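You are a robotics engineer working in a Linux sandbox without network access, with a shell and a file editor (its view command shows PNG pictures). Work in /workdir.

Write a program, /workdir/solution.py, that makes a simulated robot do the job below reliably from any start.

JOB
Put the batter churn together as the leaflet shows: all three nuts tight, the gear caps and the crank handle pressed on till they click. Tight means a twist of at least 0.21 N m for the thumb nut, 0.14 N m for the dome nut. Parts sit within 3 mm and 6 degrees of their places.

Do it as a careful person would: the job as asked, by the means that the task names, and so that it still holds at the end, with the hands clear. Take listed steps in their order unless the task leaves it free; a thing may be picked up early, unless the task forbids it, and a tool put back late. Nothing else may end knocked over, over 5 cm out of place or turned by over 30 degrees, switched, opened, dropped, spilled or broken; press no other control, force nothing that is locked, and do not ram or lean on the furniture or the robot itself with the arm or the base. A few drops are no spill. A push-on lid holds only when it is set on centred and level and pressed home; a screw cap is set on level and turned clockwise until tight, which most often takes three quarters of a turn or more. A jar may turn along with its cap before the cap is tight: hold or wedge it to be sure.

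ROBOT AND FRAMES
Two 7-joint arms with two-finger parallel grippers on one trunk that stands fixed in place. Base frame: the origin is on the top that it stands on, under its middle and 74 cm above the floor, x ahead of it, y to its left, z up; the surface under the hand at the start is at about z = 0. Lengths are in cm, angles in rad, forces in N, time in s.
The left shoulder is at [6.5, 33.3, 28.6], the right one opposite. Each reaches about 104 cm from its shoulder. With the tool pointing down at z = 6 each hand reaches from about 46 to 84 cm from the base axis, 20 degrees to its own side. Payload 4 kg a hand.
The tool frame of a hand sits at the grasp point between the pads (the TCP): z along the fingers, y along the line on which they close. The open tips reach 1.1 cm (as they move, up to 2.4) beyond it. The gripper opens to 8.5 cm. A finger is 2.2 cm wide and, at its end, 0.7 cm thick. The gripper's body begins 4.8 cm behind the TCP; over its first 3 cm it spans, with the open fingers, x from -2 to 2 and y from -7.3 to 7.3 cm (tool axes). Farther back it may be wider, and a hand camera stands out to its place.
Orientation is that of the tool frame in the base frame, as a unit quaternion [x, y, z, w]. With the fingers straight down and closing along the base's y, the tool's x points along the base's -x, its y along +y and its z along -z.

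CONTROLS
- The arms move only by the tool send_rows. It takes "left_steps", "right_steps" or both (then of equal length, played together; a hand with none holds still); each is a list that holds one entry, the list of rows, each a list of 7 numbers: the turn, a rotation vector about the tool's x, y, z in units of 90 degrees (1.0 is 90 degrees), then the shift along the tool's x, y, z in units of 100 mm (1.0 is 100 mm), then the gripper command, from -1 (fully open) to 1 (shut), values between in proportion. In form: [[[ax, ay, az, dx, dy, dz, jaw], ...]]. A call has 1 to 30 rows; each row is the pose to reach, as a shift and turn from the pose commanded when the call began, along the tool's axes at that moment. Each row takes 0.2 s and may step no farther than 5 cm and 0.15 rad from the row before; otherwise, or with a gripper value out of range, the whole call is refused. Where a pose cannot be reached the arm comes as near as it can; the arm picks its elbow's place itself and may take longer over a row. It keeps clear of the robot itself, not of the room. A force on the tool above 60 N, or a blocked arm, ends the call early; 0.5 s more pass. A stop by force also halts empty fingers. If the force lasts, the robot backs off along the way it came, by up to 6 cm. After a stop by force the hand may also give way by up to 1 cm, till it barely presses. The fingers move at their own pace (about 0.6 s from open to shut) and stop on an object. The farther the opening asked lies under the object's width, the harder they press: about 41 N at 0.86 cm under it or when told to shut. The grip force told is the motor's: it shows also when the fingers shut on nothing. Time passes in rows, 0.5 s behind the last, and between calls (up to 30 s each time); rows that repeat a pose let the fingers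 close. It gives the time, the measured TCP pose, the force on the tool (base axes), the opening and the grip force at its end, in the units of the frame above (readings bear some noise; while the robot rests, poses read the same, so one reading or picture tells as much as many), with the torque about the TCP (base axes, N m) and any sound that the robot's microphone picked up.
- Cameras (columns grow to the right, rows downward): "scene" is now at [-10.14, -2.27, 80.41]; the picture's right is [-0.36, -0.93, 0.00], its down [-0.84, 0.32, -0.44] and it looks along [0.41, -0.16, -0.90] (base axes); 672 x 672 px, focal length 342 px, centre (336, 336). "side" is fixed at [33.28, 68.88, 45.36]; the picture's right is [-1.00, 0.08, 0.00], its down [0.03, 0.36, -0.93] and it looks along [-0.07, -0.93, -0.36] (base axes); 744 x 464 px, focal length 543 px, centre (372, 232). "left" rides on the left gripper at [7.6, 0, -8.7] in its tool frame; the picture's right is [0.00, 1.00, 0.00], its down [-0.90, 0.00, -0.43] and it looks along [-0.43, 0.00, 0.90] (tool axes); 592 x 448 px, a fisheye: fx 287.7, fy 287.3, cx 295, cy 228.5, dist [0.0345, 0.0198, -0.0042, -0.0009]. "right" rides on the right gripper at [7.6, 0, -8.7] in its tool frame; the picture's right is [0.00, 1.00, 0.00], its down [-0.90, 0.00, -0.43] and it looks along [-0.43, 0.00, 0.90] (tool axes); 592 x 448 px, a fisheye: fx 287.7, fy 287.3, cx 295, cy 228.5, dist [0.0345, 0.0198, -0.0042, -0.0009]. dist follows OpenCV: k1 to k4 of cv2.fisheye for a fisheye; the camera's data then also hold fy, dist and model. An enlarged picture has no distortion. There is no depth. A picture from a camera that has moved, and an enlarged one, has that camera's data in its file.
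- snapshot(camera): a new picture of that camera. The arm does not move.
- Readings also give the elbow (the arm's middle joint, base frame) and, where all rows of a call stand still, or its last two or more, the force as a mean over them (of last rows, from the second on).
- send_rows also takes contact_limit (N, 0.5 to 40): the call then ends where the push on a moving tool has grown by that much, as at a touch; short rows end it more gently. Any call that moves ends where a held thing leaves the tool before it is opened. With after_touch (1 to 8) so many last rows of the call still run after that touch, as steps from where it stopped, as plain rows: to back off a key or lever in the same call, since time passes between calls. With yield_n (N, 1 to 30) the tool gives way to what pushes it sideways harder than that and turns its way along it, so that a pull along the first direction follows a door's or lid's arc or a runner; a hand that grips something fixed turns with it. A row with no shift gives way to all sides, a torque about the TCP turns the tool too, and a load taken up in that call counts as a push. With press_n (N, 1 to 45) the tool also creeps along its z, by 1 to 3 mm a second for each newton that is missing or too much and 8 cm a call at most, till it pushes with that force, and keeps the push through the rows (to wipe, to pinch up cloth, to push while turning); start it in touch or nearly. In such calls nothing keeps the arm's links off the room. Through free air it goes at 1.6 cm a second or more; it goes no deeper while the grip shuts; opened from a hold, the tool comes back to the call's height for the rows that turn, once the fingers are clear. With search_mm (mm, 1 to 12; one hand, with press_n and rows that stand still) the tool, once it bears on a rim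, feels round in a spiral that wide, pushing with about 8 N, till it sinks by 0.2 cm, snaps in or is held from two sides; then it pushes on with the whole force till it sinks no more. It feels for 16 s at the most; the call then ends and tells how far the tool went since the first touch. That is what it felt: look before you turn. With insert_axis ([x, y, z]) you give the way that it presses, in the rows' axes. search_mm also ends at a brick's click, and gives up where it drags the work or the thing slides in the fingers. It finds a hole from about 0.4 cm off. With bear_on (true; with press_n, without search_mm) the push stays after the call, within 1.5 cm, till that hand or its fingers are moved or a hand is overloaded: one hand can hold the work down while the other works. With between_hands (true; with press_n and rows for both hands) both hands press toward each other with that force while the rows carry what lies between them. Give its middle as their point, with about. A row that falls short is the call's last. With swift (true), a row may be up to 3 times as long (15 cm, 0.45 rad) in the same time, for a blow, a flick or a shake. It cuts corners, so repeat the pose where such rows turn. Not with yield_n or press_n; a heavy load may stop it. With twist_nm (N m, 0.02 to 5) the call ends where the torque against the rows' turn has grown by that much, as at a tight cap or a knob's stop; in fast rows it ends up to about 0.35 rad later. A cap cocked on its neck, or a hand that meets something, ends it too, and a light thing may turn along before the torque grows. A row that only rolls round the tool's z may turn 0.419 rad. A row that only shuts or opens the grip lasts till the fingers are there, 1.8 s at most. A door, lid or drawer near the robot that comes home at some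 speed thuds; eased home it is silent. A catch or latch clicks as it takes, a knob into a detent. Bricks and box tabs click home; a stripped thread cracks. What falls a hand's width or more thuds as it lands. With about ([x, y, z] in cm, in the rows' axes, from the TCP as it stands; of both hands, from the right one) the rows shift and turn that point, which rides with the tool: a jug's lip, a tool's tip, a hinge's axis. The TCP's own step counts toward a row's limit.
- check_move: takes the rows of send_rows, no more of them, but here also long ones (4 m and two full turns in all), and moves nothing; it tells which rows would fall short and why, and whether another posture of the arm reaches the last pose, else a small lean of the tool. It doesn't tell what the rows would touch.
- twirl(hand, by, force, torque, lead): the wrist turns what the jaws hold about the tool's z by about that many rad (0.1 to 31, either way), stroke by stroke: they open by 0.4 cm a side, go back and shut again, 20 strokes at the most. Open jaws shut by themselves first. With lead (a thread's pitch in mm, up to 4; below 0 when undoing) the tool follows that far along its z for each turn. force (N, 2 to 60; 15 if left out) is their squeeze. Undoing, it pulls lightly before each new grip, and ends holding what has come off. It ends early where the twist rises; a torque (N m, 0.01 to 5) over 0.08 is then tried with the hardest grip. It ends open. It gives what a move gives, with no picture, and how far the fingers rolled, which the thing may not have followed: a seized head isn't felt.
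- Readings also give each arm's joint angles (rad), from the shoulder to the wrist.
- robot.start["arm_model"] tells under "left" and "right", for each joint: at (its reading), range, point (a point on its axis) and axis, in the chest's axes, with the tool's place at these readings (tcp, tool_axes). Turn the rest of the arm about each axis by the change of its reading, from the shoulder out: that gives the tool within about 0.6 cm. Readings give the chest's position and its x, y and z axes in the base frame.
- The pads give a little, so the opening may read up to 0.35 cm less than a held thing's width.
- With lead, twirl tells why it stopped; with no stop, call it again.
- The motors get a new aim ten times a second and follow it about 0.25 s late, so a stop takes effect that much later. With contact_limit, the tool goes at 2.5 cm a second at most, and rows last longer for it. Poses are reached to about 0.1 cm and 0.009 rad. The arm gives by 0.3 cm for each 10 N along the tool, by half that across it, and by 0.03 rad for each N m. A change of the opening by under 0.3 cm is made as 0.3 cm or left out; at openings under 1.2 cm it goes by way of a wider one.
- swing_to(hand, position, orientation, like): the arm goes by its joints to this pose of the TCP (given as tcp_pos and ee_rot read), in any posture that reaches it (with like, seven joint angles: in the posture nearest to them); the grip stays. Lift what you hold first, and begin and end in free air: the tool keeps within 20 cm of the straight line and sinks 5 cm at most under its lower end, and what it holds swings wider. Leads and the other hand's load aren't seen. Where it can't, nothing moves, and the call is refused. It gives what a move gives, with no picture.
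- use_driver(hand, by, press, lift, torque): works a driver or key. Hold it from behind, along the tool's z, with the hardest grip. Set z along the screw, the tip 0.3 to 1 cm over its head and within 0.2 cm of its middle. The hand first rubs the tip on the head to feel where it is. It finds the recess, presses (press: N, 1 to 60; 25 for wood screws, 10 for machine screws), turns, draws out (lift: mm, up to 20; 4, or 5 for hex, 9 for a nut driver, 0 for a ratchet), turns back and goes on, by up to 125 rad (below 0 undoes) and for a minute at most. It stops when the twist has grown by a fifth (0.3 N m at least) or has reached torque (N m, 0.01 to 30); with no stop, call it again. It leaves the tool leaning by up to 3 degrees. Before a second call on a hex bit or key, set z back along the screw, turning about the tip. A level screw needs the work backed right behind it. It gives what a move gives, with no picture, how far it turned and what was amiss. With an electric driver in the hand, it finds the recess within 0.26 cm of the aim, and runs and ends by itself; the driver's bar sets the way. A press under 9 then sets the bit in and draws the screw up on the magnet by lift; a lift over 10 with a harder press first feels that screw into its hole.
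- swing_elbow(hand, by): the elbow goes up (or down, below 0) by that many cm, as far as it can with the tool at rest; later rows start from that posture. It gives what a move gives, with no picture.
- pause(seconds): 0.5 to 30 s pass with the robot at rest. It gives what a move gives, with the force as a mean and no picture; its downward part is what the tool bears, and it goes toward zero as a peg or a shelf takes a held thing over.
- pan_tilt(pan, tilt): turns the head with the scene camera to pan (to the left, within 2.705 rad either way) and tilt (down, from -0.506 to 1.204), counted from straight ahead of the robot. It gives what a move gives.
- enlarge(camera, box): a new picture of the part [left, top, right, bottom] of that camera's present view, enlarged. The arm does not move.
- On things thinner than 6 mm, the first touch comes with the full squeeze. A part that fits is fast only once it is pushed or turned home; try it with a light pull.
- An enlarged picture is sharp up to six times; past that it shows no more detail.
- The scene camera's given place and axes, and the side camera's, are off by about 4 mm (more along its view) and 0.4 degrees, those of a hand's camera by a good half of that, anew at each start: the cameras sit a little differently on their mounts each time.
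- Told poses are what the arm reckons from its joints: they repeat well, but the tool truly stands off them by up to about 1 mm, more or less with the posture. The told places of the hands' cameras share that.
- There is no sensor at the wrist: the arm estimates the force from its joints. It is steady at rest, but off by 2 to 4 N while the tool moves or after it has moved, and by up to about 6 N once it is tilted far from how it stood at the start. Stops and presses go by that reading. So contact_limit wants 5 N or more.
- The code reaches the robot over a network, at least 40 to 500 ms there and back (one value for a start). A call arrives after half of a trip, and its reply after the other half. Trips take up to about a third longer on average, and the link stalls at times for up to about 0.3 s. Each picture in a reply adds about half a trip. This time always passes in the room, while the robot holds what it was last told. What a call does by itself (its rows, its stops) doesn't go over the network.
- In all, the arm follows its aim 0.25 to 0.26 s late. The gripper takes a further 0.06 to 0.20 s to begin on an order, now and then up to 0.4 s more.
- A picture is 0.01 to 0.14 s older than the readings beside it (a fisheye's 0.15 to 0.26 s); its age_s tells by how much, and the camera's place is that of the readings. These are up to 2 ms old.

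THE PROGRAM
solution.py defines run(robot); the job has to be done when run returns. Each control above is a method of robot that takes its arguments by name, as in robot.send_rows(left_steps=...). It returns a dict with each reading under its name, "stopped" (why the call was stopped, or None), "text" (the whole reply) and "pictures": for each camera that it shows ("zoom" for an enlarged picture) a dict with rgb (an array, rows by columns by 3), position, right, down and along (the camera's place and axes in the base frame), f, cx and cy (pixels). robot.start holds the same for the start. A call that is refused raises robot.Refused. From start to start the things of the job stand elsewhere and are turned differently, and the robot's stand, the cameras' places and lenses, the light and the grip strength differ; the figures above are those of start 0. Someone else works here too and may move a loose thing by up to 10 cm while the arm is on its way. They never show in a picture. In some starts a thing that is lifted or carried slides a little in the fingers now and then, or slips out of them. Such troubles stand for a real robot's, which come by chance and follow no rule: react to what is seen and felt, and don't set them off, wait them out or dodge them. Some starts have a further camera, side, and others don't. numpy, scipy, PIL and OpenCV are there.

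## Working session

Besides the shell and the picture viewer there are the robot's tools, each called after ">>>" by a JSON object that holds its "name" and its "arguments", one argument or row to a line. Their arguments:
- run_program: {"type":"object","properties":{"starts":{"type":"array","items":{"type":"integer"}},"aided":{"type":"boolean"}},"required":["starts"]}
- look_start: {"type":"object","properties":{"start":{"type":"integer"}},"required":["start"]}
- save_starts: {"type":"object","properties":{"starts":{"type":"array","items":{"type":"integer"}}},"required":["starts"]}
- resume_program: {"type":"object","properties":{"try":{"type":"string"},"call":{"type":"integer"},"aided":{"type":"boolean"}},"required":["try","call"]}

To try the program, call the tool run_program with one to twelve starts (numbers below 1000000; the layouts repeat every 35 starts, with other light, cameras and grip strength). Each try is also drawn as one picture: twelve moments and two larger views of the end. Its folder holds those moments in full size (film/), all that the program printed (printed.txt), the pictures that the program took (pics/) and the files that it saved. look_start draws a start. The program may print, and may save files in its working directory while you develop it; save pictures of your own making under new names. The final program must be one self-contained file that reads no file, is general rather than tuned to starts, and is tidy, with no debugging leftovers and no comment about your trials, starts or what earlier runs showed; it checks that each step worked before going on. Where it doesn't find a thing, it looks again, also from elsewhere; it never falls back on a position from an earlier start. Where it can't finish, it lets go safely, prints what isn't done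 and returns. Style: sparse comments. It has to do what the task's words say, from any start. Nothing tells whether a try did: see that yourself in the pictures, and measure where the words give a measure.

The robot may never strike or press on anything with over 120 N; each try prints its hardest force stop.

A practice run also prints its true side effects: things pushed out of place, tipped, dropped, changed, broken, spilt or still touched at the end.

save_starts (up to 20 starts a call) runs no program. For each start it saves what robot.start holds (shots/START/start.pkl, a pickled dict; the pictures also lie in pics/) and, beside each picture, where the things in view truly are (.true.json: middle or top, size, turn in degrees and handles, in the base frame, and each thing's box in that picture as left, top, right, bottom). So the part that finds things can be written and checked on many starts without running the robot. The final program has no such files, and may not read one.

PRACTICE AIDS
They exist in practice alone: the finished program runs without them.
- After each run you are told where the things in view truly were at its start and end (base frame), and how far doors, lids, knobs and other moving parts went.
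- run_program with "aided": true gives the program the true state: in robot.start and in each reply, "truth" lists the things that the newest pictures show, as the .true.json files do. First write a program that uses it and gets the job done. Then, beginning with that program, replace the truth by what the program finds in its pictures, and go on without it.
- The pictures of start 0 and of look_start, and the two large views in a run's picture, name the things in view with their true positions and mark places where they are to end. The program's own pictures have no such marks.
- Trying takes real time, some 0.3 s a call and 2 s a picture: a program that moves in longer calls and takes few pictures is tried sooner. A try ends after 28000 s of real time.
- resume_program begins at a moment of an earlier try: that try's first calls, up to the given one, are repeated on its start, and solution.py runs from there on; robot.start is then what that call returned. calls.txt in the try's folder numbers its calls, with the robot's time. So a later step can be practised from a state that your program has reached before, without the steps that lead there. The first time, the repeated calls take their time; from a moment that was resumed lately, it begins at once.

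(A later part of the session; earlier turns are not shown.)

```bash
cd /workdir; cat src/f_plan.py src/g_robot.py
```

```text
# ---------------------------------------------------------------- planning

SHELF_DEPTH, SHELF_LOW, SHELF_HIGH = 25.0, 68.5, 105.0
CORNERS = np.array(list(itertools.product((0, 1), repeat=3)))


def thinned(points, cell):
    return points[np.unique(np.round(points / cell), axis=0, return_index=True)[1]]


class Space:
    """What one arm has to keep clear of."""

    def __init__(self, scene, hand, without=(), other_joints=None):
        self.hand, self.linkage = hand, hand.linkage
        other = hand.other.linkage.shape(hand.other.joints if other_joints is None else other_joints)
        self.things = scene.points([*without, hand.load])
        self.bulk = np.concatenate([other.cloud, MAST.cloud])
        self.coarse = np.concatenate([thinned(self.things, 2.0), self.bulk])
        self.tree = cKDTree(np.concatenate([self.things, self.bulk]))
        self.tray = scene.one(TRAY)
        self.far, self.right = scene.walls

    def to_room(self, points):
        shelf = box_distance(points, np.array([self.far - SHELF_DEPTH, -200, SHELF_LOW]), np.array([200, 200, SHELF_HIGH]))
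        return np.min([shelf, self.far - points[:, 0], points[:, 1] - self.right], 0)

    def to_table(self, points):
        heights = points[:, 2]
        if self.tray:
            half = np.array([*TRAY.size, TRAY_TOP])
            heights = np.minimum(heights, box_distance(apply(inverse(self.tray.pose), points), -half, half))
        return heights.min()

    def room(self, points):
        return min(self.tree.query(points)[0].min(), self.to_room(points).min())

    def way_out(self, points, least=4.5):
        """How far these points have to rise to be clear of what is round them."""
        around = cKDTree(points[:, :2]).query(self.things[:, :2], distance_upper_bound=1.5)[0] < 1.5
        return max(least, self.things[around, 2].max(initial=1) + 1.5 - points[:, 2].min())

    def gap(self, joints, opening, tool=None, load=None):
        """The least room round the hand, the arm and the points of a load; bulky things are given more."""
        links = self.linkage.links(joints)
        tool = self.linkage.forward(joints)[0] if tool is None else tool
        boxes, local = hand_boxes(opening), inverse(tool)
        corners = np.where(CORNERS[:, None], boxes[:, 1], boxes[:, 0]).reshape(-1, 3)
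        corners = apply(tool, np.r_[corners, corners * (1, -1, 1)])
        gaps = [self.to_room(corners).min() - 0.7, self.to_table(corners) + 0.3]
        centre = apply(tool, (1, 0, -7))
        for points, extra in ((self.things, 0), (self.bulk, 1.5)):
            near = apply(local, points[((points - centre) ** 2).sum(1) < 15.5 ** 2])
            if len(near):
                near[:, 1] = abs(near[:, 1])
                gaps.append(box_distance(near[:, None], boxes[:, 0], boxes[:, 1]).min() - extra)
        for a, b, radius in links[1:]:
            line = a + np.linspace(0.15, 1, 8)[:, None] * (b - a)
            gaps += [link_distance(self.coarse, a, b).min() - radius - 1.2, self.to_room(line).min() - radius - 0.8]
        front = np.r_[corners, [links[3][0], links[3][1]]]
        body = np.r_[np.zeros(len(corners)), links[3][2], links[3][2]]
        if load is not None:
            load = apply(tool, load)
            gaps += [self.tree.query(load)[0].min(), self.to_table(load) + 0.3, self.to_room(load).min() - 0.7]
            front, body = np.r_[front, load], np.r_[body, np.zeros(len(load))]
        gaps += [(link_distance(front, a, b) - body).min() - radius - 1.5 for a, b, radius in links[:2]]
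        return min(gaps)

    def reach(self, tool, opening, load=None):
        """The joint angles for a tool pose and the room there; no room if it is out of reach."""
        joints = self.linkage.solve(tool)
        return (None, -9.0) if joints is None else (joints, self.gap(joints, opening, tool, load))

    def straight(self, a, b, opening, load=None):
        way = six_of(inverse(a) @ b)
        count = int(np.linalg.norm(way[:3]) / 1.5) + 2
        return min(self.reach(a @ twist(way * share), opening, load)[1] for share in np.linspace(0, 1, count))

    def passable(self, a, b, opening, load, margin):
        count = int(abs((b - a) * (1.5, 1.5, 1.5, 1.5, 1, 1, 0.4)).max() / 0.06) + 3
        ends = [self.gap(joints, opening, load=load) for joints in (a, b)]
        for k in sorted(range(1, count), key=lambda k: k % 4):
            wanted = min(margin, ends[0] - 0.15 + 0.25 * (k - 1), ends[1] - 0.15 + 0.25 * (count - 1 - k))
            if self.gap(a + (b - a) * k / count, opening, load=load) < wanted:
                return False
        return True

    def waypoints(self, start, goal):
        """Poses over both ends of a way and high over the table."""
        base = self.linkage.shoulder * (1, 1, 0)
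        for joints in (start, goal):
            tool = self.linkage.forward(joints)[0]
            inward = unit((0.8 * base + 28 * X - tool[:3, 3]) * (1, 1, 0))
            for rise, draw in ((6, 0), (12, 0), (20, 0), (8, 10), (16, 12), (26, 8), (0, 14)):
                yield frame(min(rise, max(0, 36 - tool[2, 3])) * UP + draw * inward) @ tool
        for angle, radius, z in itertools.product((-0.9, -0.45, 0, 0.45, 0.9), (26, 36), (30, 38)):
            yaw = angle - (start[6] + goal[6]) / 2 * self.linkage.signs[6]
            yield upright(base + radius * heading(angle) + z * UP, yaw) @ DOWN

    def ways_out(self, end, opening, load, margin, dice):
        """Postures that can be reached from one in a narrow spot, found by random steps."""
        stops = [end]
        for _ in range(300):
            last = stops[dice.integers(len(stops))]
            stop = last + dice.normal(0, (0.15, 0.12, 0.08, 0.15, 0.08, 0.12, 0.2)) * dice.uniform(0.2, 1.2)
            if (stop > self.linkage.low + 0.1).all() and (stop < self.linkage.high - 0.1).all():
                if self.gap(stop, opening, load=load) > margin and self.passable(last, stop, opening, load, margin):
                    stops.append(stop)
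            if len(stops) > 18:
                break
        return stops[1:]

    def route(self, start, goal, opening, load, dice):
        """Postures that lead from one to another in free air."""
        stops = [self.reach(pose, opening, load) for pose in self.waypoints(start, goal)]
        for margin, ends in ((1.8, ()), (1.8, (start, goal)), (0.6, (start, goal))):
            nodes = [start, goal] + [joints for joints, gap in stops if gap > margin]
            nodes += [stop for end in ends for stop in self.ways_out(end, opening, load, margin, dice)]
            cost = np.array([[np.linalg.norm(a - b) + 0.3 for b in nodes] for a in nodes])
            checked = set()
            for _ in range(600):
                before = dijkstra(cost, indices=1, return_predecessors=True)[1]
                if before[0] < 0:
                    break
                path = [0]
                while path[-1] != 1:
                    path.append(before[path[-1]])
                for i, j in zip(path, path[1:]):
                    if (i, j) not in checked and not self.passable(nodes[i], nodes[j], opening, load, margin):
                        cost[i, j] = cost[j, i] = np.inf
                        break
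                    checked.add((i, j))
                else:
                    return [nodes[k] for k in path[1:]]
        raise Trouble("there is no free way for the arm")


# ---------------------------------------------------------------- getting about and looking round

TABLE = np.array(list(itertools.product(np.arange(6.0, 72, 4), np.arange(-86, 88, 4), [0])))


class Worker:
    def __init__(self, robot):
        self.robot, readings = robot, dict(robot.start)
        self.left, self.right = self.hands = [Hand(robot, side, readings) for side in ("left", "right")]
        self.left.other, self.right.other = self.right, self.left
        self.scene = Scene()
        self.failures, self.knocks, self.dice = 0, 0, np.random.default_rng(0)

    def chance(self):
        """A random cost, so that a step that has failed is next tried in another way."""
        return 0.4 * min(self.failures, 3) * self.dice.random()

    def travel(self, hand, target):
        goal = hand.linkage.solve(target)
        if goal is None:
            raise Trouble("a pose is out of reach")
        for stop in Space(self.scene, hand).route(hand.joints, goal, hand.opening, hand.load_points, self.dice):
            start, done = hand.joints, 0.0
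            stride = 1 / (int(abs(stop - start)[:6].max() / 1.1) + 1)
            while done < 0.999:
                joints = start + (stop - start) * (done + stride)
                if hand.swing(target if stop is goal and done + stride > 0.999 else hand.linkage.forward(joints)[0], joints):
                    done += stride
                elif stride < 0.05:
                    raise Trouble("the arm finds no way")
                else:
                    stride /= 2

    def parking(self, hand):
        """The pose, as far out as the wall lets it, in which an arm waits."""
        outward = 1 if hand is self.left else -1
        space = Space(self.scene, hand)
        for angle in np.arange(1.2, -0.4, -0.15) * outward:
            pose = upright(hand.linkage.shoulder * (1, 1, 0) + 25 * heading(angle) + 35 * UP, angle) @ DOWN
            corners = apply(pose, [(x, y, -8) for x in (-6, 10) for y in (-7.3, 7.3)])
            if space.to_room(corners).min() > 3:
                break
        return pose

    def space_alone(self, hand, without=()):
        """What an arm has to keep clear of once the other is parked."""
        return Space(self.scene, hand, without, hand.other.linkage.solve(self.parking(hand.other)))

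    def park(self, hand):
        pose = self.parking(hand)
        if np.linalg.norm(hand.pose[:3, 3] - pose[:3, 3]) > 2:
            self.travel(hand, pose)

    def draw_back(self):
        """Brings the right elbow away from the wall and both hands out from under the shelf, without rising."""
        if self.right.read("elbow")[1] < self.right.linkage.shoulder[1] - 2:
            self.right.call("swing_elbow", hand="right", by=15)
        for hand in self.hands:
            if hand.pose[0, 3] > 33:
                hand.move(shift(32 - hand.pose[0, 3]) @ hand.pose)

    def vantages(self):
        """Poses over the table, and how clearly each of its spots shows from there."""
        fingers, eye = finger_shape(8.5), MOUNT[:3, 3]
        for hand, radius, angle, roll, z in itertools.product(self.hands, (28, 35, 43), np.arange(-1.8, 1.9, 0.3),
                                                              (0, 1.2, -1.2, 2.3, -2.3), (34, 28)):
            base = hand.linkage.shoulder * (1, 1, 0)
            pose = upright(base + radius * heading(angle) + z * UP, angle + roll) @ DOWN @ turn(Y, 0.2)
            if hand.linkage.solve(pose) is not None:
                local = apply(inverse(pose), TABLE)
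                seen = hand.lens.shows(local, 25) & ~fingers.hides(local, eye, -0.3)
                yield hand, pose, seen * ramp(np.linalg.norm(local - eye, axis=1), 80, 38)

    def lookouts(self, place=None):
        """Poses that each show the most of what has been seen least, above all round a place or else the tray."""
        options, seen = list(self.vantages()), np.zeros(len(TABLE))
        for _ in range(9):
            tray, worth = self.scene.one(TRAY), self.scene.on_table(TABLE) * 0.3 ** seen
            if place is not None or tray:
                distance = np.linalg.norm((TABLE - (tray.middle if place is None else place))[:, :2], axis=1)
                worth *= 1 + (8 if place is None else 40) * np.exp(-0.5 * (distance / 11) ** 2)
            options.sort(key=lambda option: -worth @ option[2] / (150 + apart(option[0].pose[:3, 3], option[1][:3, 3])))
            spaces = {hand: self.space_alone(hand) for hand in self.hands}
            roomy = (option for option in options if spaces[option[0]].reach(option[1], 8.5)[1] > 1.5)
            hand, pose, clarity = next(roomy, [None] * 3)
            if not hand:
                return
            self.park(hand.other)
            self.travel(hand, pose)
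            if hand.opening < 8 and not hand.load:
                hand.open(8.5)
            yield hand
            seen += clarity
            options = [option for option in options if apart(apply(option[1], MOUNT[:3, 3]), apply(pose, MOUNT[:3, 3])) > 8]

    def explore(self, kind, place=None):
        """Looks over the table from one place after another till all things are known, or at least one of this kind."""
        views, scene = [], self.scene
        if kind.falls:
            scene.upset.add(kind)
        for hand in self.lookouts(place):
            views.append(hand.glance())
            chart = Map(views[-1])
            scene.find_large(chart, views)
            if scene.one(TRAY):
                scene.find_small(chart, hand)
            lacking = [other for other in (*LARGE, *SMALL, LEAFLET) if scene.lacks(other, Scene.SURE if len(views) < 4 else 0.3)]
            dbg('vantage', len(views), hand.side, hand.pose[:3, 3], 'lacking', [k.name for k in lacking])
            if scene.right_wall and not lacking and len(views) > (kind in LARGE):
                break
        if _seen: report(scene, [u for v in _seen.values() for u in v], kind)
        if not scene.loose(kind):
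            raise Trouble(f"no {kind.name} is to be seen")

    def search(self, lost, around=14):
        """Finds a lost thing anew, and the loose things round it."""
        self.scene.things = [thing for thing in self.scene.things if thing is not lost]
        for thing in self.scene.things:
            if not thing.fitted and thing.kind is not LEAFLET and apart(thing.middle, lost.middle) < around + thing.kind.radius:
                thing.score = 0.0
        self.explore(lost.kind, lost.middle)

    def calibrate(self, hand):
        """Finds how the camera sits on the hand, by turning the hand over the foot."""
        self.park(hand.other)
        foot, base = self.scene.one(FOOT), hand.linkage.shoulder * (1, 1, 0)
        out = foot.pose[:3, 3] - base
        place = base + unit(out) * np.clip(np.linalg.norm(out), 26, 58) + 25 * UP
        bearing, aside = np.arctan2(out[1], out[0]), np.cross(UP, unit(out))
        stations = []
        for roll, step in ((-2.2, 0), (-0.75, 0), (0.75, 0), (2.2, 0), (1.6, 7)):
            poses = [upright(place + side * step * aside, bearing + roll) @ DOWN for side in (1, -1)]
            self.travel(hand, max(poses, key=lambda pose: Space(self.scene, hand).reach(pose, hand.opening)[1]))
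            views = [hand.glance()]
            coarse = recognise(FOOT, views, [foot.pose], 1.2, 0.3, self.scene.cover([foot]))
            if coarse.score < 0.3:
                raise Lost(foot, "is not where it was")
            views += hand.inspect(coarse.pose, FOOT.spots)
            fit = locate(FOOT.shape, views, [coarse.pose], lattice(0.4, 0.1, np.eye(3)), 0.1, (0.5, 0.5, 0.5, 0.01, 0.01, 0.02))
            stations += [(view, fit.pose) for view in views]
        values, start = np.zeros(12), upright(foot.pose[:3, 3] * (1, 1, 0), yaw_of(foot.pose))
        spread = np.array([0.3] * 3 + [0.006] * 3 + [1, 1, 0.005, 0.002, 0.002, 0.05])
        for softness in (3, 1.5, 1):
            found = [matches(FOOT.shape, view, pose, 3 + softness) for view, pose in stations]

            def misses(values):
                camera, placed = MOUNT @ twist(values[:6]), start @ twist(values[6:])
                return np.concatenate([((view.pixels(apply(inverse(view.tool @ camera) @ placed, points)) - uv) * normal).sum(1)
                                       for (view, _), (points, uv, normal, _) in zip(stations, found)])

            weight = np.concatenate([match[3] for match in found])
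            values = solve(misses, values, spread, weight, softness, 6)
            for view, _ in stations:
                view.pose = view.tool @ MOUNT @ twist(values[:6])
            stations = [(view, start @ twist(values[6:])) for view, _ in stations]
        quality = Fit(FOOT.shape, [view for view, _ in stations], stations[0][1], FLAT, 0.1).score
        dbg('calib', hand.side, values[:3], values[3:6] * 1000, 'foot', stations[0][1][:3, 3], 'med', np.median(abs(misses(values))).round(2), 'q', round(quality, 2))
        if quality < 0.5:
            raise Trouble("the views of the foot do not agree")
        hand.mount = MOUNT @ twist(values[:6])
        foot.pose = upright(stations[0][1][:3, 3], yaw_of(stations[0][1]))
```

```bash
cd /workdir; cat src/i_run.py src/d_arm.py
```

```text
# ---------------------------------------------------------------- the job

TRIES, KNOCKS = 12, 3
THREAD_PITCH_MM = 1.5


class Assembler(Handler):
    def clear_hands(self, keep=False):
        """After a mishap: gets the fingers out of the things, and puts down what is held unless it is to be kept."""
        for hand in self.hands:
            if hand.way_back:
                self.back_off(hand)
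            if hand.load:
                self.lift(hand, 0)
                if not keep:
                    thing = hand.load
                    self.set_down(hand)
                    thing.score = 0.0

    def persist(self, step, *arguments):
        """Does a step, setting things right and trying again when it goes wrong."""
        lost = None
        self.scene.snags.clear()
        for self.failures in range(TRIES):
            try:
                if self.failures:
                    self.clear_hands(keep=self.failures % 3 > 0 and (not lost or lost.fitted))
                if lost and not lost.fitted:
                    self.search(lost)
                elif lost:
                    self.find_churn()
                lost = None
                return step(*arguments)
            except (Trouble, self.robot.Refused) as trouble:
                print(f"Setting right: {trouble}.")
                dbg('TROUBLE', trouble)
                lost = trouble.thing if isinstance(trouble, Lost) else lost
                self.scene.snags.append(trouble.points if isinstance(trouble, Blocked) else np.zeros((0, 3)))
                self.knocks += isinstance(trouble, Blocked)
                if isinstance(trouble, Blocked) and self.knocks > KNOCKS:
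                    raise
        raise Trouble(f"it went wrong {TRIES} times")

    def grip_plan(self, part, grasps):
        plan = Planner(self, part).plan(part.pose, None, grasps)
        if not plan:
            raise Trouble(f"no hand reaches the {part.kind.name}")
        dbg('===== at', part.kind.name, plan.hand.side, round(plan.cost, 2))
        return plan

    def square_up(self, wiper, seat):
        """Sees that a wiper stands square in its slot; shutting the fingers on it sets it right."""
        for _ in range(3):
            plan = self.grip_plan(wiper, WIPER.usual)
            self.sight(plan)
            squared = matched(seat.pose, wiper.pose, 2)
            askew, wiper.pose = abs(yaw_of(inverse(squared) @ wiper.pose)), squared
            dbg('askew', round(askew, 3))
            if askew < 0.06:
                return
            self.enclose(plan, squared @ plan.grasp)
            plan.hand.open(plan.width - 0.4)
            self.back_off(plan.hand)
        raise Trouble("a wiper stays askew")

    def wind(self, crank, handle, bridge):
        """Turns the crank by its handle till it stands along the bridge."""
        for _ in range(5):
            plan = self.grip_plan(handle, HANDLE.usual)
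            hand, tool = plan.hand, self.sight(plan)
            reach = apply(inverse(bridge.pose), handle.pose[:3, 3])
            askew = wrap(np.arctan2(reach[1], reach[0]), PI)
            dbg('wind', round(askew, 3), reach)
            if abs(askew) < 0.06:
                return
            self.enclose(plan, tool)
            hand.open(plan.width - 0.3)
            step = bridge.pose @ turn(UP, np.clip(-askew, -0.6, 0.6) / 5) @ inverse(bridge.pose)
            for _ in range(5):
                crank.pose, handle.pose = step @ crank.pose, step @ handle.pose
                tool = frame(apply(step, tool[:3, 3]), tool[:3, :3])
                hand.way_back = backed(HANDLE, handle.pose, tool), released(plan.width)
                hand.move(tool, 0.3)
            self.back_off(hand)
        raise Trouble("the crank stays askew")

    def tighten(self, nut, height, torque):
        """Runs a nut down its thread to that height and tightens it."""
        kind, place = nut.kind, nut.pose
        plan = self.grip_plan(nut, kind.grasps((0,)))
        hand, tool = plan.hand, raised(self.sight(plan), 0.25)
        self.enclose(plan, tool)
        lowest = tool[2, 3] - nut.pose[2, 3] + height
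        tight, rolled = False, 0.0
        while not tight and rolled < 55:
            reply = hand.call("twirl", hand=hand.side, by=31, force=15, torque=torque, lead=THREAD_PITCH_MM)
            tight, rolled = "torque asked" in (reply["stopped"] or ""), rolled + max(reply.get("fingers rolled", 0), 5)
            if reply["stopped"] and not tight:
                break
            if not tight and hand.pose[2, 3] < lowest:
                hand.move(raised(hand.pose, lowest - hand.pose[2, 3] + 0.1))
        hand.way_back = raised(hand.aim, 2.5), 0
        self.back_off(hand)
        seated = upright((*nut.pose[:2, 3], height), yaw_of(nut.pose))
        tries = [raised(seated, z) @ twin for z in np.arange(0, 1, 0.1) for twin in kind.twins or [np.eye(4)]]
        fit = locate(kind.shape, hand.inspect(seated, kind.spots), tries, np.zeros((1, 3)), 0.08,
                     (0.03, 0.03, 0.2, 0.01, 0.01, 0.1), self.scene.cover([nut]))
        dbg('tightened', tight, round(rolled, 1), round(fit.score, 2), (fit.pose - seated)[:3, 3] * 10)
        nut.pose = upright((*place[:2, 3], max(height, fit.pose[2, 3])), yaw_of(fit.pose))
        if not tight or fit.score > 0.33 and fit.pose[2, 3] > height + HOME:
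            raise Trouble(f"the {kind.name} is not tight on its seat")

    def fasten(self, kind, seat, height, torque):
        nut = seat.part or self.fit(kind, seat)
        try:
            self.tighten(nut, height, torque)
        except Lost as lost:
            if lost.thing is nut:
                nut.fitted, seat.part = False, None
            raise

    def mount(self, kind, seat):
        """Fits a part, after putting back what it goes on if that has come loose."""
        if not seat.host.fitted:
            if any(hand.load and hand.load.kind is kind for hand in self.hands):
                self.clear_hands()
            seat.host = self.fit(seat.host.kind, seat.host.seat)
        return self.fit(kind, seat)

    def put(self, kind, host, offset, entry, spots, **options):
        part = self.persist(self.mount, kind, Seat(host, offset, entry, spots, **options))
        checkpoint(self, kind.name.replace(' ', '') + str(sum(t.fitted for t in self.scene.all(kind))))
        return part

    def screw_on(self, kind, bridge, x, z, thread, marks, torque):
        seat = Seat(bridge, shift(x, 0, z + thread), 0.35, [(0, 0, -0.2, 1.8)], marks.moved(shift(z=-thread)), play=0.17)
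        self.persist(self.fasten, kind, seat, bridge.pose[2, 3] + z, torque)
        checkpoint(self, 'tight' + str(sum(t.fitted for t in self.scene.all(kind))) + kind.name[0])

    def assemble(self):
        """Follows the leaflet, telling each step when it is done."""
        self.persist(self.draw_back)
        self.persist(self.explore, FOOT)
        for hand in (self.right, self.left):
            self.persist(self.calibrate, hand)
        foot = self.scene.one(FOOT)
        foot.fitted = True
        checkpoint(self, 'calib')
        yield "foot"
        self.put(BOWL, foot, shift(z=BOWL_Z), 1.0, FOOT.spots - (0, 0, BOWL_Z, 0))
        yield "bowl"
        bridge = self.put(BRIDGE, foot, shift(z=BRIDGE_TOP), 2.3, FOOT.spots - (0, 0, BRIDGE_TOP, 0))
        yield "bridge"
        for x in (POST_X, -POST_X):
            self.screw_on(THUMB_NUT, bridge, x, 0, 0.8, stud_shape(), 0.3)
        yield "thumb nuts"
        slots = [shift(x) for x in (SLOT_X + 0.04, -SLOT_X - 0.04)]
        wipers = [self.put(WIPER, bridge, slot, 7.2, [(0, 0, 0, 3)]) for slot in slots]
        yield "wipers"
        beaters = [self.put(BEATER, bridge, shift(x), 8.85, [(0, 0, 0, 3.2)]) for x in (BEATER_X, -BEATER_X)]
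        yield "beaters"
        gears = [self.put(SMALL_GEAR, beater, shift(z=GEAR_Z), 2.45, [(0, 0, 1.2, 2.8)]) for beater in beaters]
        yield "small gears"
        for gear in gears:
            self.put(CAP, gear.seat.host, shift(z=CAP_Z), 0.65, [(0, 0, 0.3, 1.8)], clicks=True)
        for wiper, slot in zip(wipers, slots):
            self.persist(self.square_up, wiper, Seat(bridge, slot))
        yield "gear caps"
        gear = self.put(LARGE_GEAR, bridge, shift(z=GEAR_Z), 5.5, [(0, 0, 4.5, 2.5), (0, 0, 0, 2.5)])
        yield "large gear"
        lengthwise = [way for way in turns(4) if abs((inverse(bridge.pose) @ gear.pose @ way)[0, 0]) > 0.7]
        droops = [shift(1.25) @ droop @ shift(-1.25) for droop in rolls(Y, 0.07, 0, 0.13, 0.2)]
        crank = self.put(CRANK, gear, shift(z=CRANK_Z - GEAR_Z), 2.1, [(0, 0, 0.5, 3.2)], ways=lengthwise, sags=droops)
        yield "crank arm"
        self.screw_on(DOME_NUT, bridge, 0, DOME_Z, 0.6, spindle_tip_shape(), 0.2)
        yield "dome nut"
        handle = self.put(HANDLE, crank, shift(CRANK_REACH, 0, CRANK_THICK), 1.4, [(0, 0, 1.2, 1.6)],
                          marks=crank_pin_shape(), clicks=True)
        self.persist(self.wind, crank, handle, bridge)
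        yield "crank handle"

    def withdraw(self):
        self.persist(self.clear_hands)
        for hand in self.hands:
            self.persist(self.park, hand)


STEPS = ["foot", "bowl", "bridge", "thumb nuts", "wipers", "beaters", "small gears", "gear caps", "large gear",
         "crank arm", "dome nut", "crank handle"]


def run(robot):
    assembler, done = Assembler(robot), []
    try:
        for step in assembler.assemble():
            done.append(step)
        print("The churn is assembled.")
    except Trouble as trouble:
        print(f"Stopped, as {trouble}. Not done: {', '.join(step for step in STEPS if step not in done)}.")
    try:
        assembler.withdraw()
    except Trouble:
        print("The hands could not be parked.")

# ---------------------------------------------------------------- arms

MAST = mast_shape()


def box_distance(points, low, high):
    beyond = np.maximum(low - points, points - high)
    return np.linalg.norm(np.maximum(beyond, 0), axis=-1) + np.minimum(beyond.max(-1), 0)


def link_distance(points, a, b):
    share = np.clip((points - a) @ (b - a) / ((b - a) @ (b - a)), 0, 1)
    return np.linalg.norm(points - a - share[:, None] * (b - a), axis=1)


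class Linkage:
    """An arm as shoulder, elbow and wrist joints, sized from the robot's own model of it."""

    def __init__(self, model, chest):
        pose, points, axes = np.eye(4), [], []
        for at, point, axis in zip(model["at"], model["point"], model["axis"]):
            points.append(apply(pose, point) + chest)
            axes.append(pose[:3, :3] @ axis)
            pose = pose @ frame(point) @ turn(unit(np.array(axis)), -at) @ frame(-np.array(point))
        self.shoulder = np.r_[points[0][:2], points[1][2]]
        self.lengths = np.diff([points[1][2], points[3][2], points[5][2], (apply(pose, model["tcp"]) + chest)[2]])
        self.signs = np.round(np.sum(axes, axis=1))
        self.low, self.high = np.array(model["range"]).T

    def forward(self, joints):
        """The tool's pose, the elbow and the wrist."""
        a, pose, stops = joints * self.signs, frame(self.shoulder), []
        for k, length in enumerate(self.lengths):
            pose = pose @ turn(UP, a[2 * k]) @ turn(Y, a[2 * k + 1]) @ shift(z=length)
            stops.append(pose[:3, 3])
        return pose @ turn(UP, a[6] + PI), stops[0], stops[1]

    def solve(self, tool, roll_margin=0.2):
        """The elbow-up joint angles for a tool pose, or None."""
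        upper, lower, last = self.lengths
        wrist = tool[:3, 3] - last * tool[:3, 2] - self.shoulder
        span = np.linalg.norm(wrist)
        if not 15 < span < upper + lower - 1:
            return None
        swing = np.arctan2(wrist[1], wrist[0])
        lean = np.arctan2(np.hypot(*wrist[:2]), wrist[2]) - np.arccos((upper ** 2 + span ** 2 - lower ** 2) / (2 * upper * span))
        bend = PI - np.arccos((upper ** 2 + lower ** 2 - span ** 2) / (2 * upper * lower))
        rest = turn(Y, -lean - bend) @ turn(UP, -swing) @ tool @ turn(UP, PI)
        spin = np.arctan2(rest[1, 2], rest[0, 2]) if np.hypot(rest[0, 2], rest[1, 2]) > 0.02 else 0.0
        spin = wrap(spin, PI) if abs(spin) > 2.2 else spin
        rest = turn(UP, -spin) @ rest
        nod = np.arctan2(rest[0, 2], rest[2, 2])
        joints = np.array([swing, lean, 0, bend, spin, nod, yaw_of(turn(Y, -nod) @ rest)]) * self.signs
        margin = np.array([0.8, 0.1, 0, 0.06, 0.3, 0.08, roll_margin])
        if lean < -0.6 or (joints < self.low + margin).any() or (joints > self.high - margin).any():
            return None
        return joints

    def links(self, joints):
        """Capsules (end, end, radius) round the arm from its base to the gripper."""
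        tool, elbow, wrist = self.forward(joints)
        return [(self.shoulder * (1, 1, 0), self.shoulder - 8 * UP, 5.0), (self.shoulder, elbow, 6.0),
                (elbow, wrist, 5.2), (wrist, tool[:3, 3] - 17 * tool[:3, 2], 4.6)]

    def shape(self, joints, count=5):
        """The first links of the arm; the fifth is the gripper."""
        shape = Shape(0.8)
        for link in self.links(joints)[:count]:
            shape.tube(*link)
        if count == 5:
            shape = shape + Shape(0.8).slab(oblong(8, 7.3), -16, 2.4, (2, 0)).moved(self.forward(joints)[0])
        return shape


class Hand:
    def __init__(self, robot, side, readings):
        self.robot, self.side, self.readings = robot, side, readings
        self.other = None
        self.linkage = Linkage(robot.start["arm_model"][side], np.array(robot.start["chest position"]))
        self.lens = View(robot.start["pictures"][side], np.eye(4), MOUNT, 0)
        self.lens.screen = Shape()
        self.mount = MOUNT
        self.aim = self.pose
        self.jaw, self.span = -1.0, 0.0
        self.load = self.grip = self.way_back = None
        self.heard = ""
        self.still = False

    def read(self, name):
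        return np.array(self.readings[f"{self.side}_{name}"], float)

    @property
    def pose(self):
        return frame(self.read("tcp_pos"), Rotation.from_quat(self.read("ee_rot")).as_matrix())

    @property
    def joints(self):
        return self.read("joint angles")

    @property
    def opening(self):
        return float(self.read("grip_width"))

    @property
    def load_points(self):
        return None if self.load is None else apply(self.grip, self.load.kind.shape.cloud)

    @property
    def clicked(self):
        return "snap" in self.heard or "click" in self.heard

    def call(self, control, aim=None, **arguments):
        """Uses a control. The pose that the arm aims for is tracked, as it stops a little off it at random."""
        reply = getattr(self.robot, control)(**arguments)
        self.readings.update(reply)
        self.heard += reply["text"]
        self.still = False
        off = np.ones(6) if aim is None or reply["stopped"] else six_of(inverse(aim) @ self.pose)
        self.aim = aim if np.linalg.norm(off[:3]) < 0.3 and np.linalg.norm(off[3:]) < 0.03 else self.pose
        if self.load and self.opening < 0.5 * self.span:
            thing, self.load = self.load, None
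            thing.pose = self.pose @ self.grip
            raise Lost(thing, "has slipped out of the fingers")
        return reply

    def rows(self, steps, **options):
        rows = [[*(step[3:] / (PI / 2)), *(step[:3] / 10), self.jaw] for step in np.array(steps, float)]
        aim = None if "press_n" in options else self.aim @ twist(steps[-1])
        return self.call("send_rows", aim, **{self.side + "_steps": [np.array(rows).tolist()]}, **options)

    def move(self, target, pace=2.5, touch=None):
        """Goes straight to a pose, by pace cm a row; given a force to feel for, returns whether that ended it."""
        while True:
            way = six_of(inverse(self.aim) @ target)
            count = int(max(np.linalg.norm(way[:3]) / pace, np.linalg.norm(way[3:]) / 0.1)) + 1
            before = self.pose
            stopped = self.rows([way * (k + 1) / count for k in range(min(count, 30))], contact_limit=touch or 18)["stopped"]
            if stopped and not touch:
                raise Trouble("the hand has run into something")
            if stopped or count <= 30 or np.allclose(before, self.pose, atol=0.05):
                return bool(stopped)

    def settle(self, target, within=0.04):
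        """Comes down to a pose till it is met finely."""
        for _ in range(4):
            way = [six_of(inverse(self.aim) @ shift(*offset) @ target) for offset in ((0.15, 0.15, 0.4), (0, 0, 0.3), (0, 0, 0))]
            self.rows([way[0], way[0], way[1], way[1], way[2]])
            miss = (self.pose[:3, 3] - target[:3, 3]) * (1, 1, 0)
            dbg('   #settle', (self.pose[:3, 3] - target[:3, 3]) * 10, six_of(inverse(self.pose) @ target)[3:] * 1000)
            if np.linalg.norm(miss) < within:
                break
            self.aim = frame(0.35 * miss) @ self.aim

    def swing_to(self, target, joints):
        return self.call("swing_to", target, hand=self.side, position=target[:3, 3].tolist(), like=joints.tolist(),
                         orientation=Rotation.from_matrix(target[:3, :3]).as_quat().tolist())

    def swing(self, target, joints):
        """Goes to a pose by the joints, and back again if it meets something; returns whether there was a way."""
        start = self.pose, self.joints
        try:
            reply = self.swing_to(target, joints)
        except self.robot.Refused:
            return False
        if reply["stopped"] or np.linalg.norm(self.pose[:3, 3] - target[:3, 3]) > 1:
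            ahead = frame(4 * unit(target[:3, 3] - self.pose[:3, 3])) @ self.pose
            with contextlib.suppress(self.robot.Refused):
                self.swing_to(*start)
            raise Blocked(apply(ahead, [(0, 0, 0), (0, 0, -7), (0, 0, -14)]))
        return True

    def open(self, width):
        self.jaw = float(np.clip(1 - width / 4.25, -1, 1))
        self.rows([np.zeros(6)])

    def rest(self):
        if not self.still:
            self.call("pause", self.aim, seconds=0.5)
            self.still = True

    def glance(self):
        self.rest()
        picture = self.robot.snapshot(camera=self.side)["pictures"][self.side]
        arms = self.linkage.shape(self.joints, 2) + self.other.linkage.shape(self.other.joints) + MAST
        return View(picture, self.pose, self.mount, self.opening, arms)

    def look(self, point, radius):
        """A picture of that much round a point, enlarged as far as it goes."""
        self.rest()
        local = apply(inverse(self.pose @ self.mount), point)
        half = max(48, self.lens.focal[0] * np.arctan(radius / np.linalg.norm(local)))
        if half > 100 and half + np.linalg.norm(self.lens.pixels(local) - self.lens.centre) > 200:
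            return self.glance()
        middle = np.clip(self.lens.pixels(local), half, self.lens.size - half)
        box = [int(edge) for edge in (*(middle - half), *(middle + half))]
        picture = self.robot.enlarge(camera=self.side, box=box)["pictures"]["zoom"]
        return View(picture, self.pose, self.mount, self.opening)

    def inspect(self, pose, spots):
        """Close looks at those spots of a thing that are in view."""
        points = apply(pose, spots[:, :3])
        seen = self.lens.shows(apply(MOUNT @ inverse(self.pose @ self.mount), points), 10)
        return [self.look(point, radius) for point, radius in zip(points[seen], spots[seen, 3])]
```

```bash
cd /workdir; cat pm.py; ls runs/034_start29 runs/034_start29/film; ls runs/034_start29/pics | wc -l; grep -n -i "stop" runs/034_start29/calls.txt | head -30; wc -l runs/034_start29/calls.txt; head -5 runs/034_start29/calls.txt | cut -c1-250
```

```text
import sys,glob,cv2,numpy as np
from PIL import Image
run,cols,w=sys.argv[1],int(sys.argv[2]),int(sys.argv[3]); ims=[]
a,b=map(int,sys.argv[4].split('-'))
for f in sorted(glob.glob(f'/workdir/runs/{run}/pics/*.png'),key=lambda f:int(f.split('/')[-1].split('_')[0])):
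    n=int(f.split('/')[-1].split('_')[0])
    if a<=n<=b:
        m=np.clip(np.array(Image.open(f).convert('RGB'))*1.4,0,255).astype(np.uint8); c=np.zeros((w,w,3),np.uint8); k=w/max(m.shape[:2]); m=cv2.resize(m,None,fx=k,fy=k,interpolation=cv2.INTER_AREA)[:w,:w]; c[:m.shape[0],:m.shape[1]]=m
        cv2.putText(c,str(n),(3,16),0,0.55,(0,255,0),2); ims.append(c)
W=np.zeros((w*((len(ims)+cols-1)//cols),w*cols,3),np.uint8)
for i,m in enumerate(ims): W[i//cols*w:i//cols*w+w,i%cols*w:i%cols*w+w]=m
Image.fromarray(W).save('/workdir/pics/m.png')
runs/034_start29:
calls.txt
film
film.png
pics
printed.txt
solution.py

runs/034_start29/film:
00_0s.png
01_43s.png
02_99s.png
03_182s.png
04_259s.png
05_422s.png
06_685s.png
07_1114s.png
08_1303s.png
09_1523s.png
10_1878s.png
11_2144s.png
518
818 runs/034_start29/calls.txt
1 2.6 s send_rows
2 4.3 s send_rows
3 14.3 s swing_to
4 17.3 s swing_to
5 19.4 s swing_to
```

View /workdir/runs/034_start29/film.png

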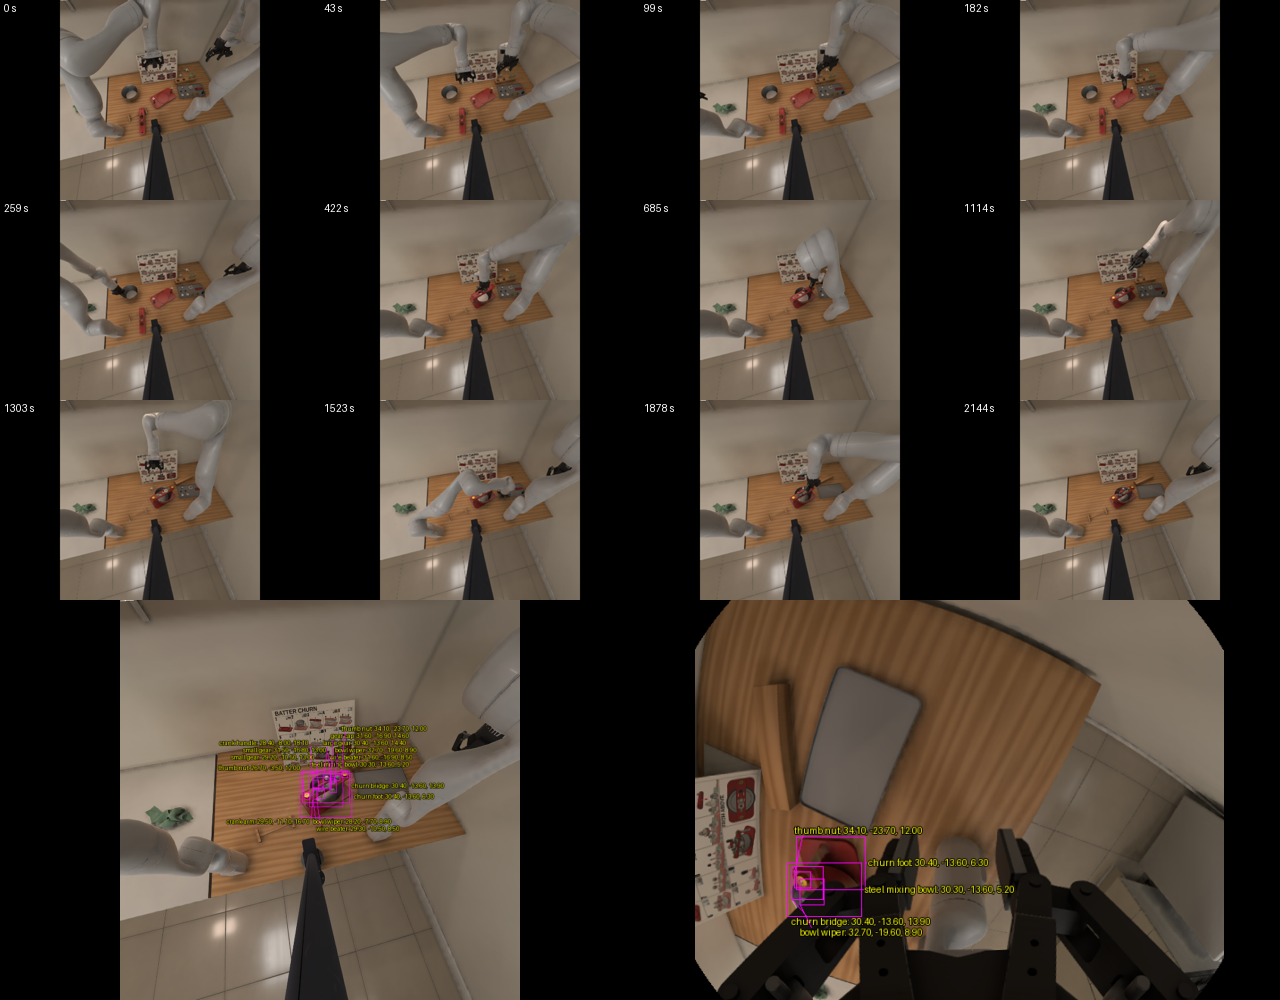

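```bash
cd /workdir; ls runs/034_start29/pics | grep png | tr '\n' ' ' | sed 's/.png//g'; echo; awk '$2>1100 && $2<1400 {printf "%s:%s:%s ", $1,$2,substr($4,1,6)}' runs/034_start29/calls.txt; cat runs/034_start29/pics/$(ls runs/034_start29/pics | grep json | head -1)
```

```text
000_left 000_right 000_scene 000_side 009_left 010_zoom 012_zoom 013_zoom 014_zoom 016_zoom 017_zoom 018_zoom 019_zoom 020_zoom 021_zoom 023_zoom 024_zoom 026_zoom 027_zoom 028_zoom 030_zoom 040_right 041_zoom 043_zoom 049_left 050_zoom 052_zoom 053_zoom 054_zoom 055_zoom 056_zoom 057_zoom 059_zoom 066_right 067_zoom 068_zoom 070_zoom 074_right 078_right 079_zoom 080_zoom 083_right 084_zoom 085_zoom 089_right 090_zoom 091_zoom 094_right 095_zoom 096_zoom 100_right 101_zoom 102_zoom 111_left 112_zoom 113_zoom 117_left 118_zoom 119_zoom 122_left 123_zoom 124_zoom 128_left 129_zoom 130_zoom 133_left 134_zoom 135_zoom 140_zoom 143_left 150_left 154_left 155_left 156_zoom 157_zoom 161_zoom 162_zoom 169_left 175_left 184_zoom 185_zoom 186_zoom 191_right 194_right 198_right 201_right 207_zoom 208_zoom 209_zoom 212_zoom 213_zoom 214_zoom 221_zoom 222_zoom 223_zoom 227_zoom 228_zoom 229_zoom 230_right 231_zoom 232_zoom 235_zoom 236_zoom 248_zoom 249_zoom 250_zoom 257_zoom 260_zoom 266_zoom 270_zoom 273_zoom 274_right 275_zoom 278_zoom 285_zoom 290_right 291_zoom 294_zoom 305_zoom 310_zoom 313_zoom 319_zoom 324_zoom 325_right 326_zoom 330_zoom 337_zoom 344_left 345_zoom 348_zoom 359_zoom 366_zoom 369_zoom 375_zoom 379_zoom 380_right 381_zoom 384_zoom 394_zoom 398_zoom 401_zoom 407_zoom 410_zoom 411_right 412_zoom 416_zoom 425_zoom 431_zoom 434_zoom 440_zoom 445_zoom 446_right 447_zoom 450_zoom 459_zoom 464_zoom 467_zoom 475_right 476_zoom 479_right 482_right 485_right 489_zoom 495_right 498_zoom 512_right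 513_zoom 517_right 520_right 523_right 530_zoom 533_zoom 540_zoom 546_zoom 547_left 548_zoom 551_zoom 560_zoom 567_zoom 570_zoom 576_zoom 580_zoom 581_right 582_zoom 583_zoom 586_zoom 595_zoom 604_zoom 607_zoom 614_zoom 618_zoom 621_zoom 622_left 623_zoom 624_zoom 627_zoom 635_zoom 640_zoom 643_zoom 649_zoom 654_zoom 655_left 656_zoom 659_zoom 670_zoom 673_zoom 679_zoom 683_zoom 684_left 685_zoom 688_zoom 703_left 704_zoom 707_zoom 712_left 713_zoom 716_zoom 723_zoom 726_zoom 732_zoom 735_zoom 736_right 737_zoom 738_zoom 741_zoom 742_zoom 753_zoom 758_zoom 762_zoom 768_zoom 772_zoom 773_right 774_zoom 775_zoom 778_zoom 786_zoom 791_zoom 794_zoom 800_zoom 804_zoom 805_right 806_zoom 809_zoom 816_zoom 821_right 822_zoom 825_zoom 834_zoom 840_zoom 843_zoom 849_zoom 853_zoom 854_right 855_zoom 856_zoom 859_zoom 871_right 872_zoom 875_zoom 
391:1100.4:send_r 392:1101.5:pause 393:1101.5:enlarg 394:1105.9:swing_ 395:1114.1:swing_ 396:1115.2:pause 397:1115.2:enlarg 398:1116.9:snapsh 399:1117.1:enlarg 400:1122.3:send_r 401:1123.4:pause 402:1123.4:enlarg 403:1124.3:send_r 404:1125.9:send_r 405:1130.1:send_r 406:1134.2:send_r 407:1138.9:send_r 408:1139.9:send_r 409:1141.6:send_r 410:1142.7:pause 411:1142.7:enlarg 412:1152.4:send_r 413:1154.1:swing_ 414:1156.9:swing_ 415:1158.0:pause 416:1158.0:enlarg 417:1163.4:send_r 418:1164.5:pause 419:1164.5:enlarg 420:1165.5:send_r 421:1167.1:send_r 422:1168.3:send_r 423:1171.8:swing_ 424:1173.1:send_r 425:1174.2:pause 426:1174.2:snapsh 427:1178.3:enlarg 428:1187.9:swing_ 429:1188.9:pause 430:1189.0:snapsh 431:1194.7:swing_ 432:1195.7:pause 433:1195.8:snapsh 434:1203.7:swing_ 435:1204.8:pause 436:1204.8:snapsh 437:1220.3:send_r 438:1222.5:swing_ 439:1223.6:pause 440:1223.6:enlarg 441:1228.8:send_r 442:1236.8:send_r 443:1238.1:swing_ 444:1239.1:pause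 445:1239.2:snapsh 446:1243.9:send_r 447:1245.0:pause 448:1245.0:enlarg 449:1254.3:send_r 450:1255.7:send_r 451:1256.9:send_r 452:1259.3:send_r 453:1263.6:swing_ 454:1266.6:swing_ 455:1268.3:send_r 456:1272.3:send_r 457:1273.2:send_r 458:1275.0:send_r 459:1282.2:swing_ 460:1283.8:send_r 461:1284.8:pause 462:1284.9:snapsh 463:1289.7:enlarg 464:1303.0:swing_ 465:1304.1:pause 466:1304.2:snapsh 467:1320.5:swing_ 468:1321.5:pause 469:1321.6:snapsh 470:1330.8:swing_ 471:1331.8:pause 472:1332.0:snapsh 473:1339.9:swing_ 474:1342.9:swing_ 475:1344.5:send_r 476:1348.1:swing_ 477:1351.4:swing_ 478:1352.5:pause 479:1352.6:enlarg 480:1357.8:send_r 481:1358.8:pause 482:1358.9:enlarg 483:1368.7:send_r 484:1370.5:send_r 485:1371.7:send_r 486:1374.1:send_r 487:1375.1:pause 488:1375.2:enlarg 489:1380.9:swing_ 490:1383.7:swing_ 491:1386.6:swing_ 492:1389.5:swing_ 493:1390.6:pause 494:1390.6:enlarg 495:1394.3:snapsh 496:1394.7:enlarg {"position": [29.38, -7.15, 45.33], "right": [-0.0009, 1.0, -0.0003], "down": [0.9022, 0.0009, 0.4312], "along": [0.4312, 0.0002, -0.9022], "f": 287.7, "cx": 295.0, "cy": 228.5, "fy": 287.3, "dist": [0.0345, 0.0198, -0.0042, -0.0009], "model": "fisheye", "age_s": 0.216}
```

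```bash
cd /workdir; python pm.py 034_start29 5 330 425-533
```

```text
(no output)
```

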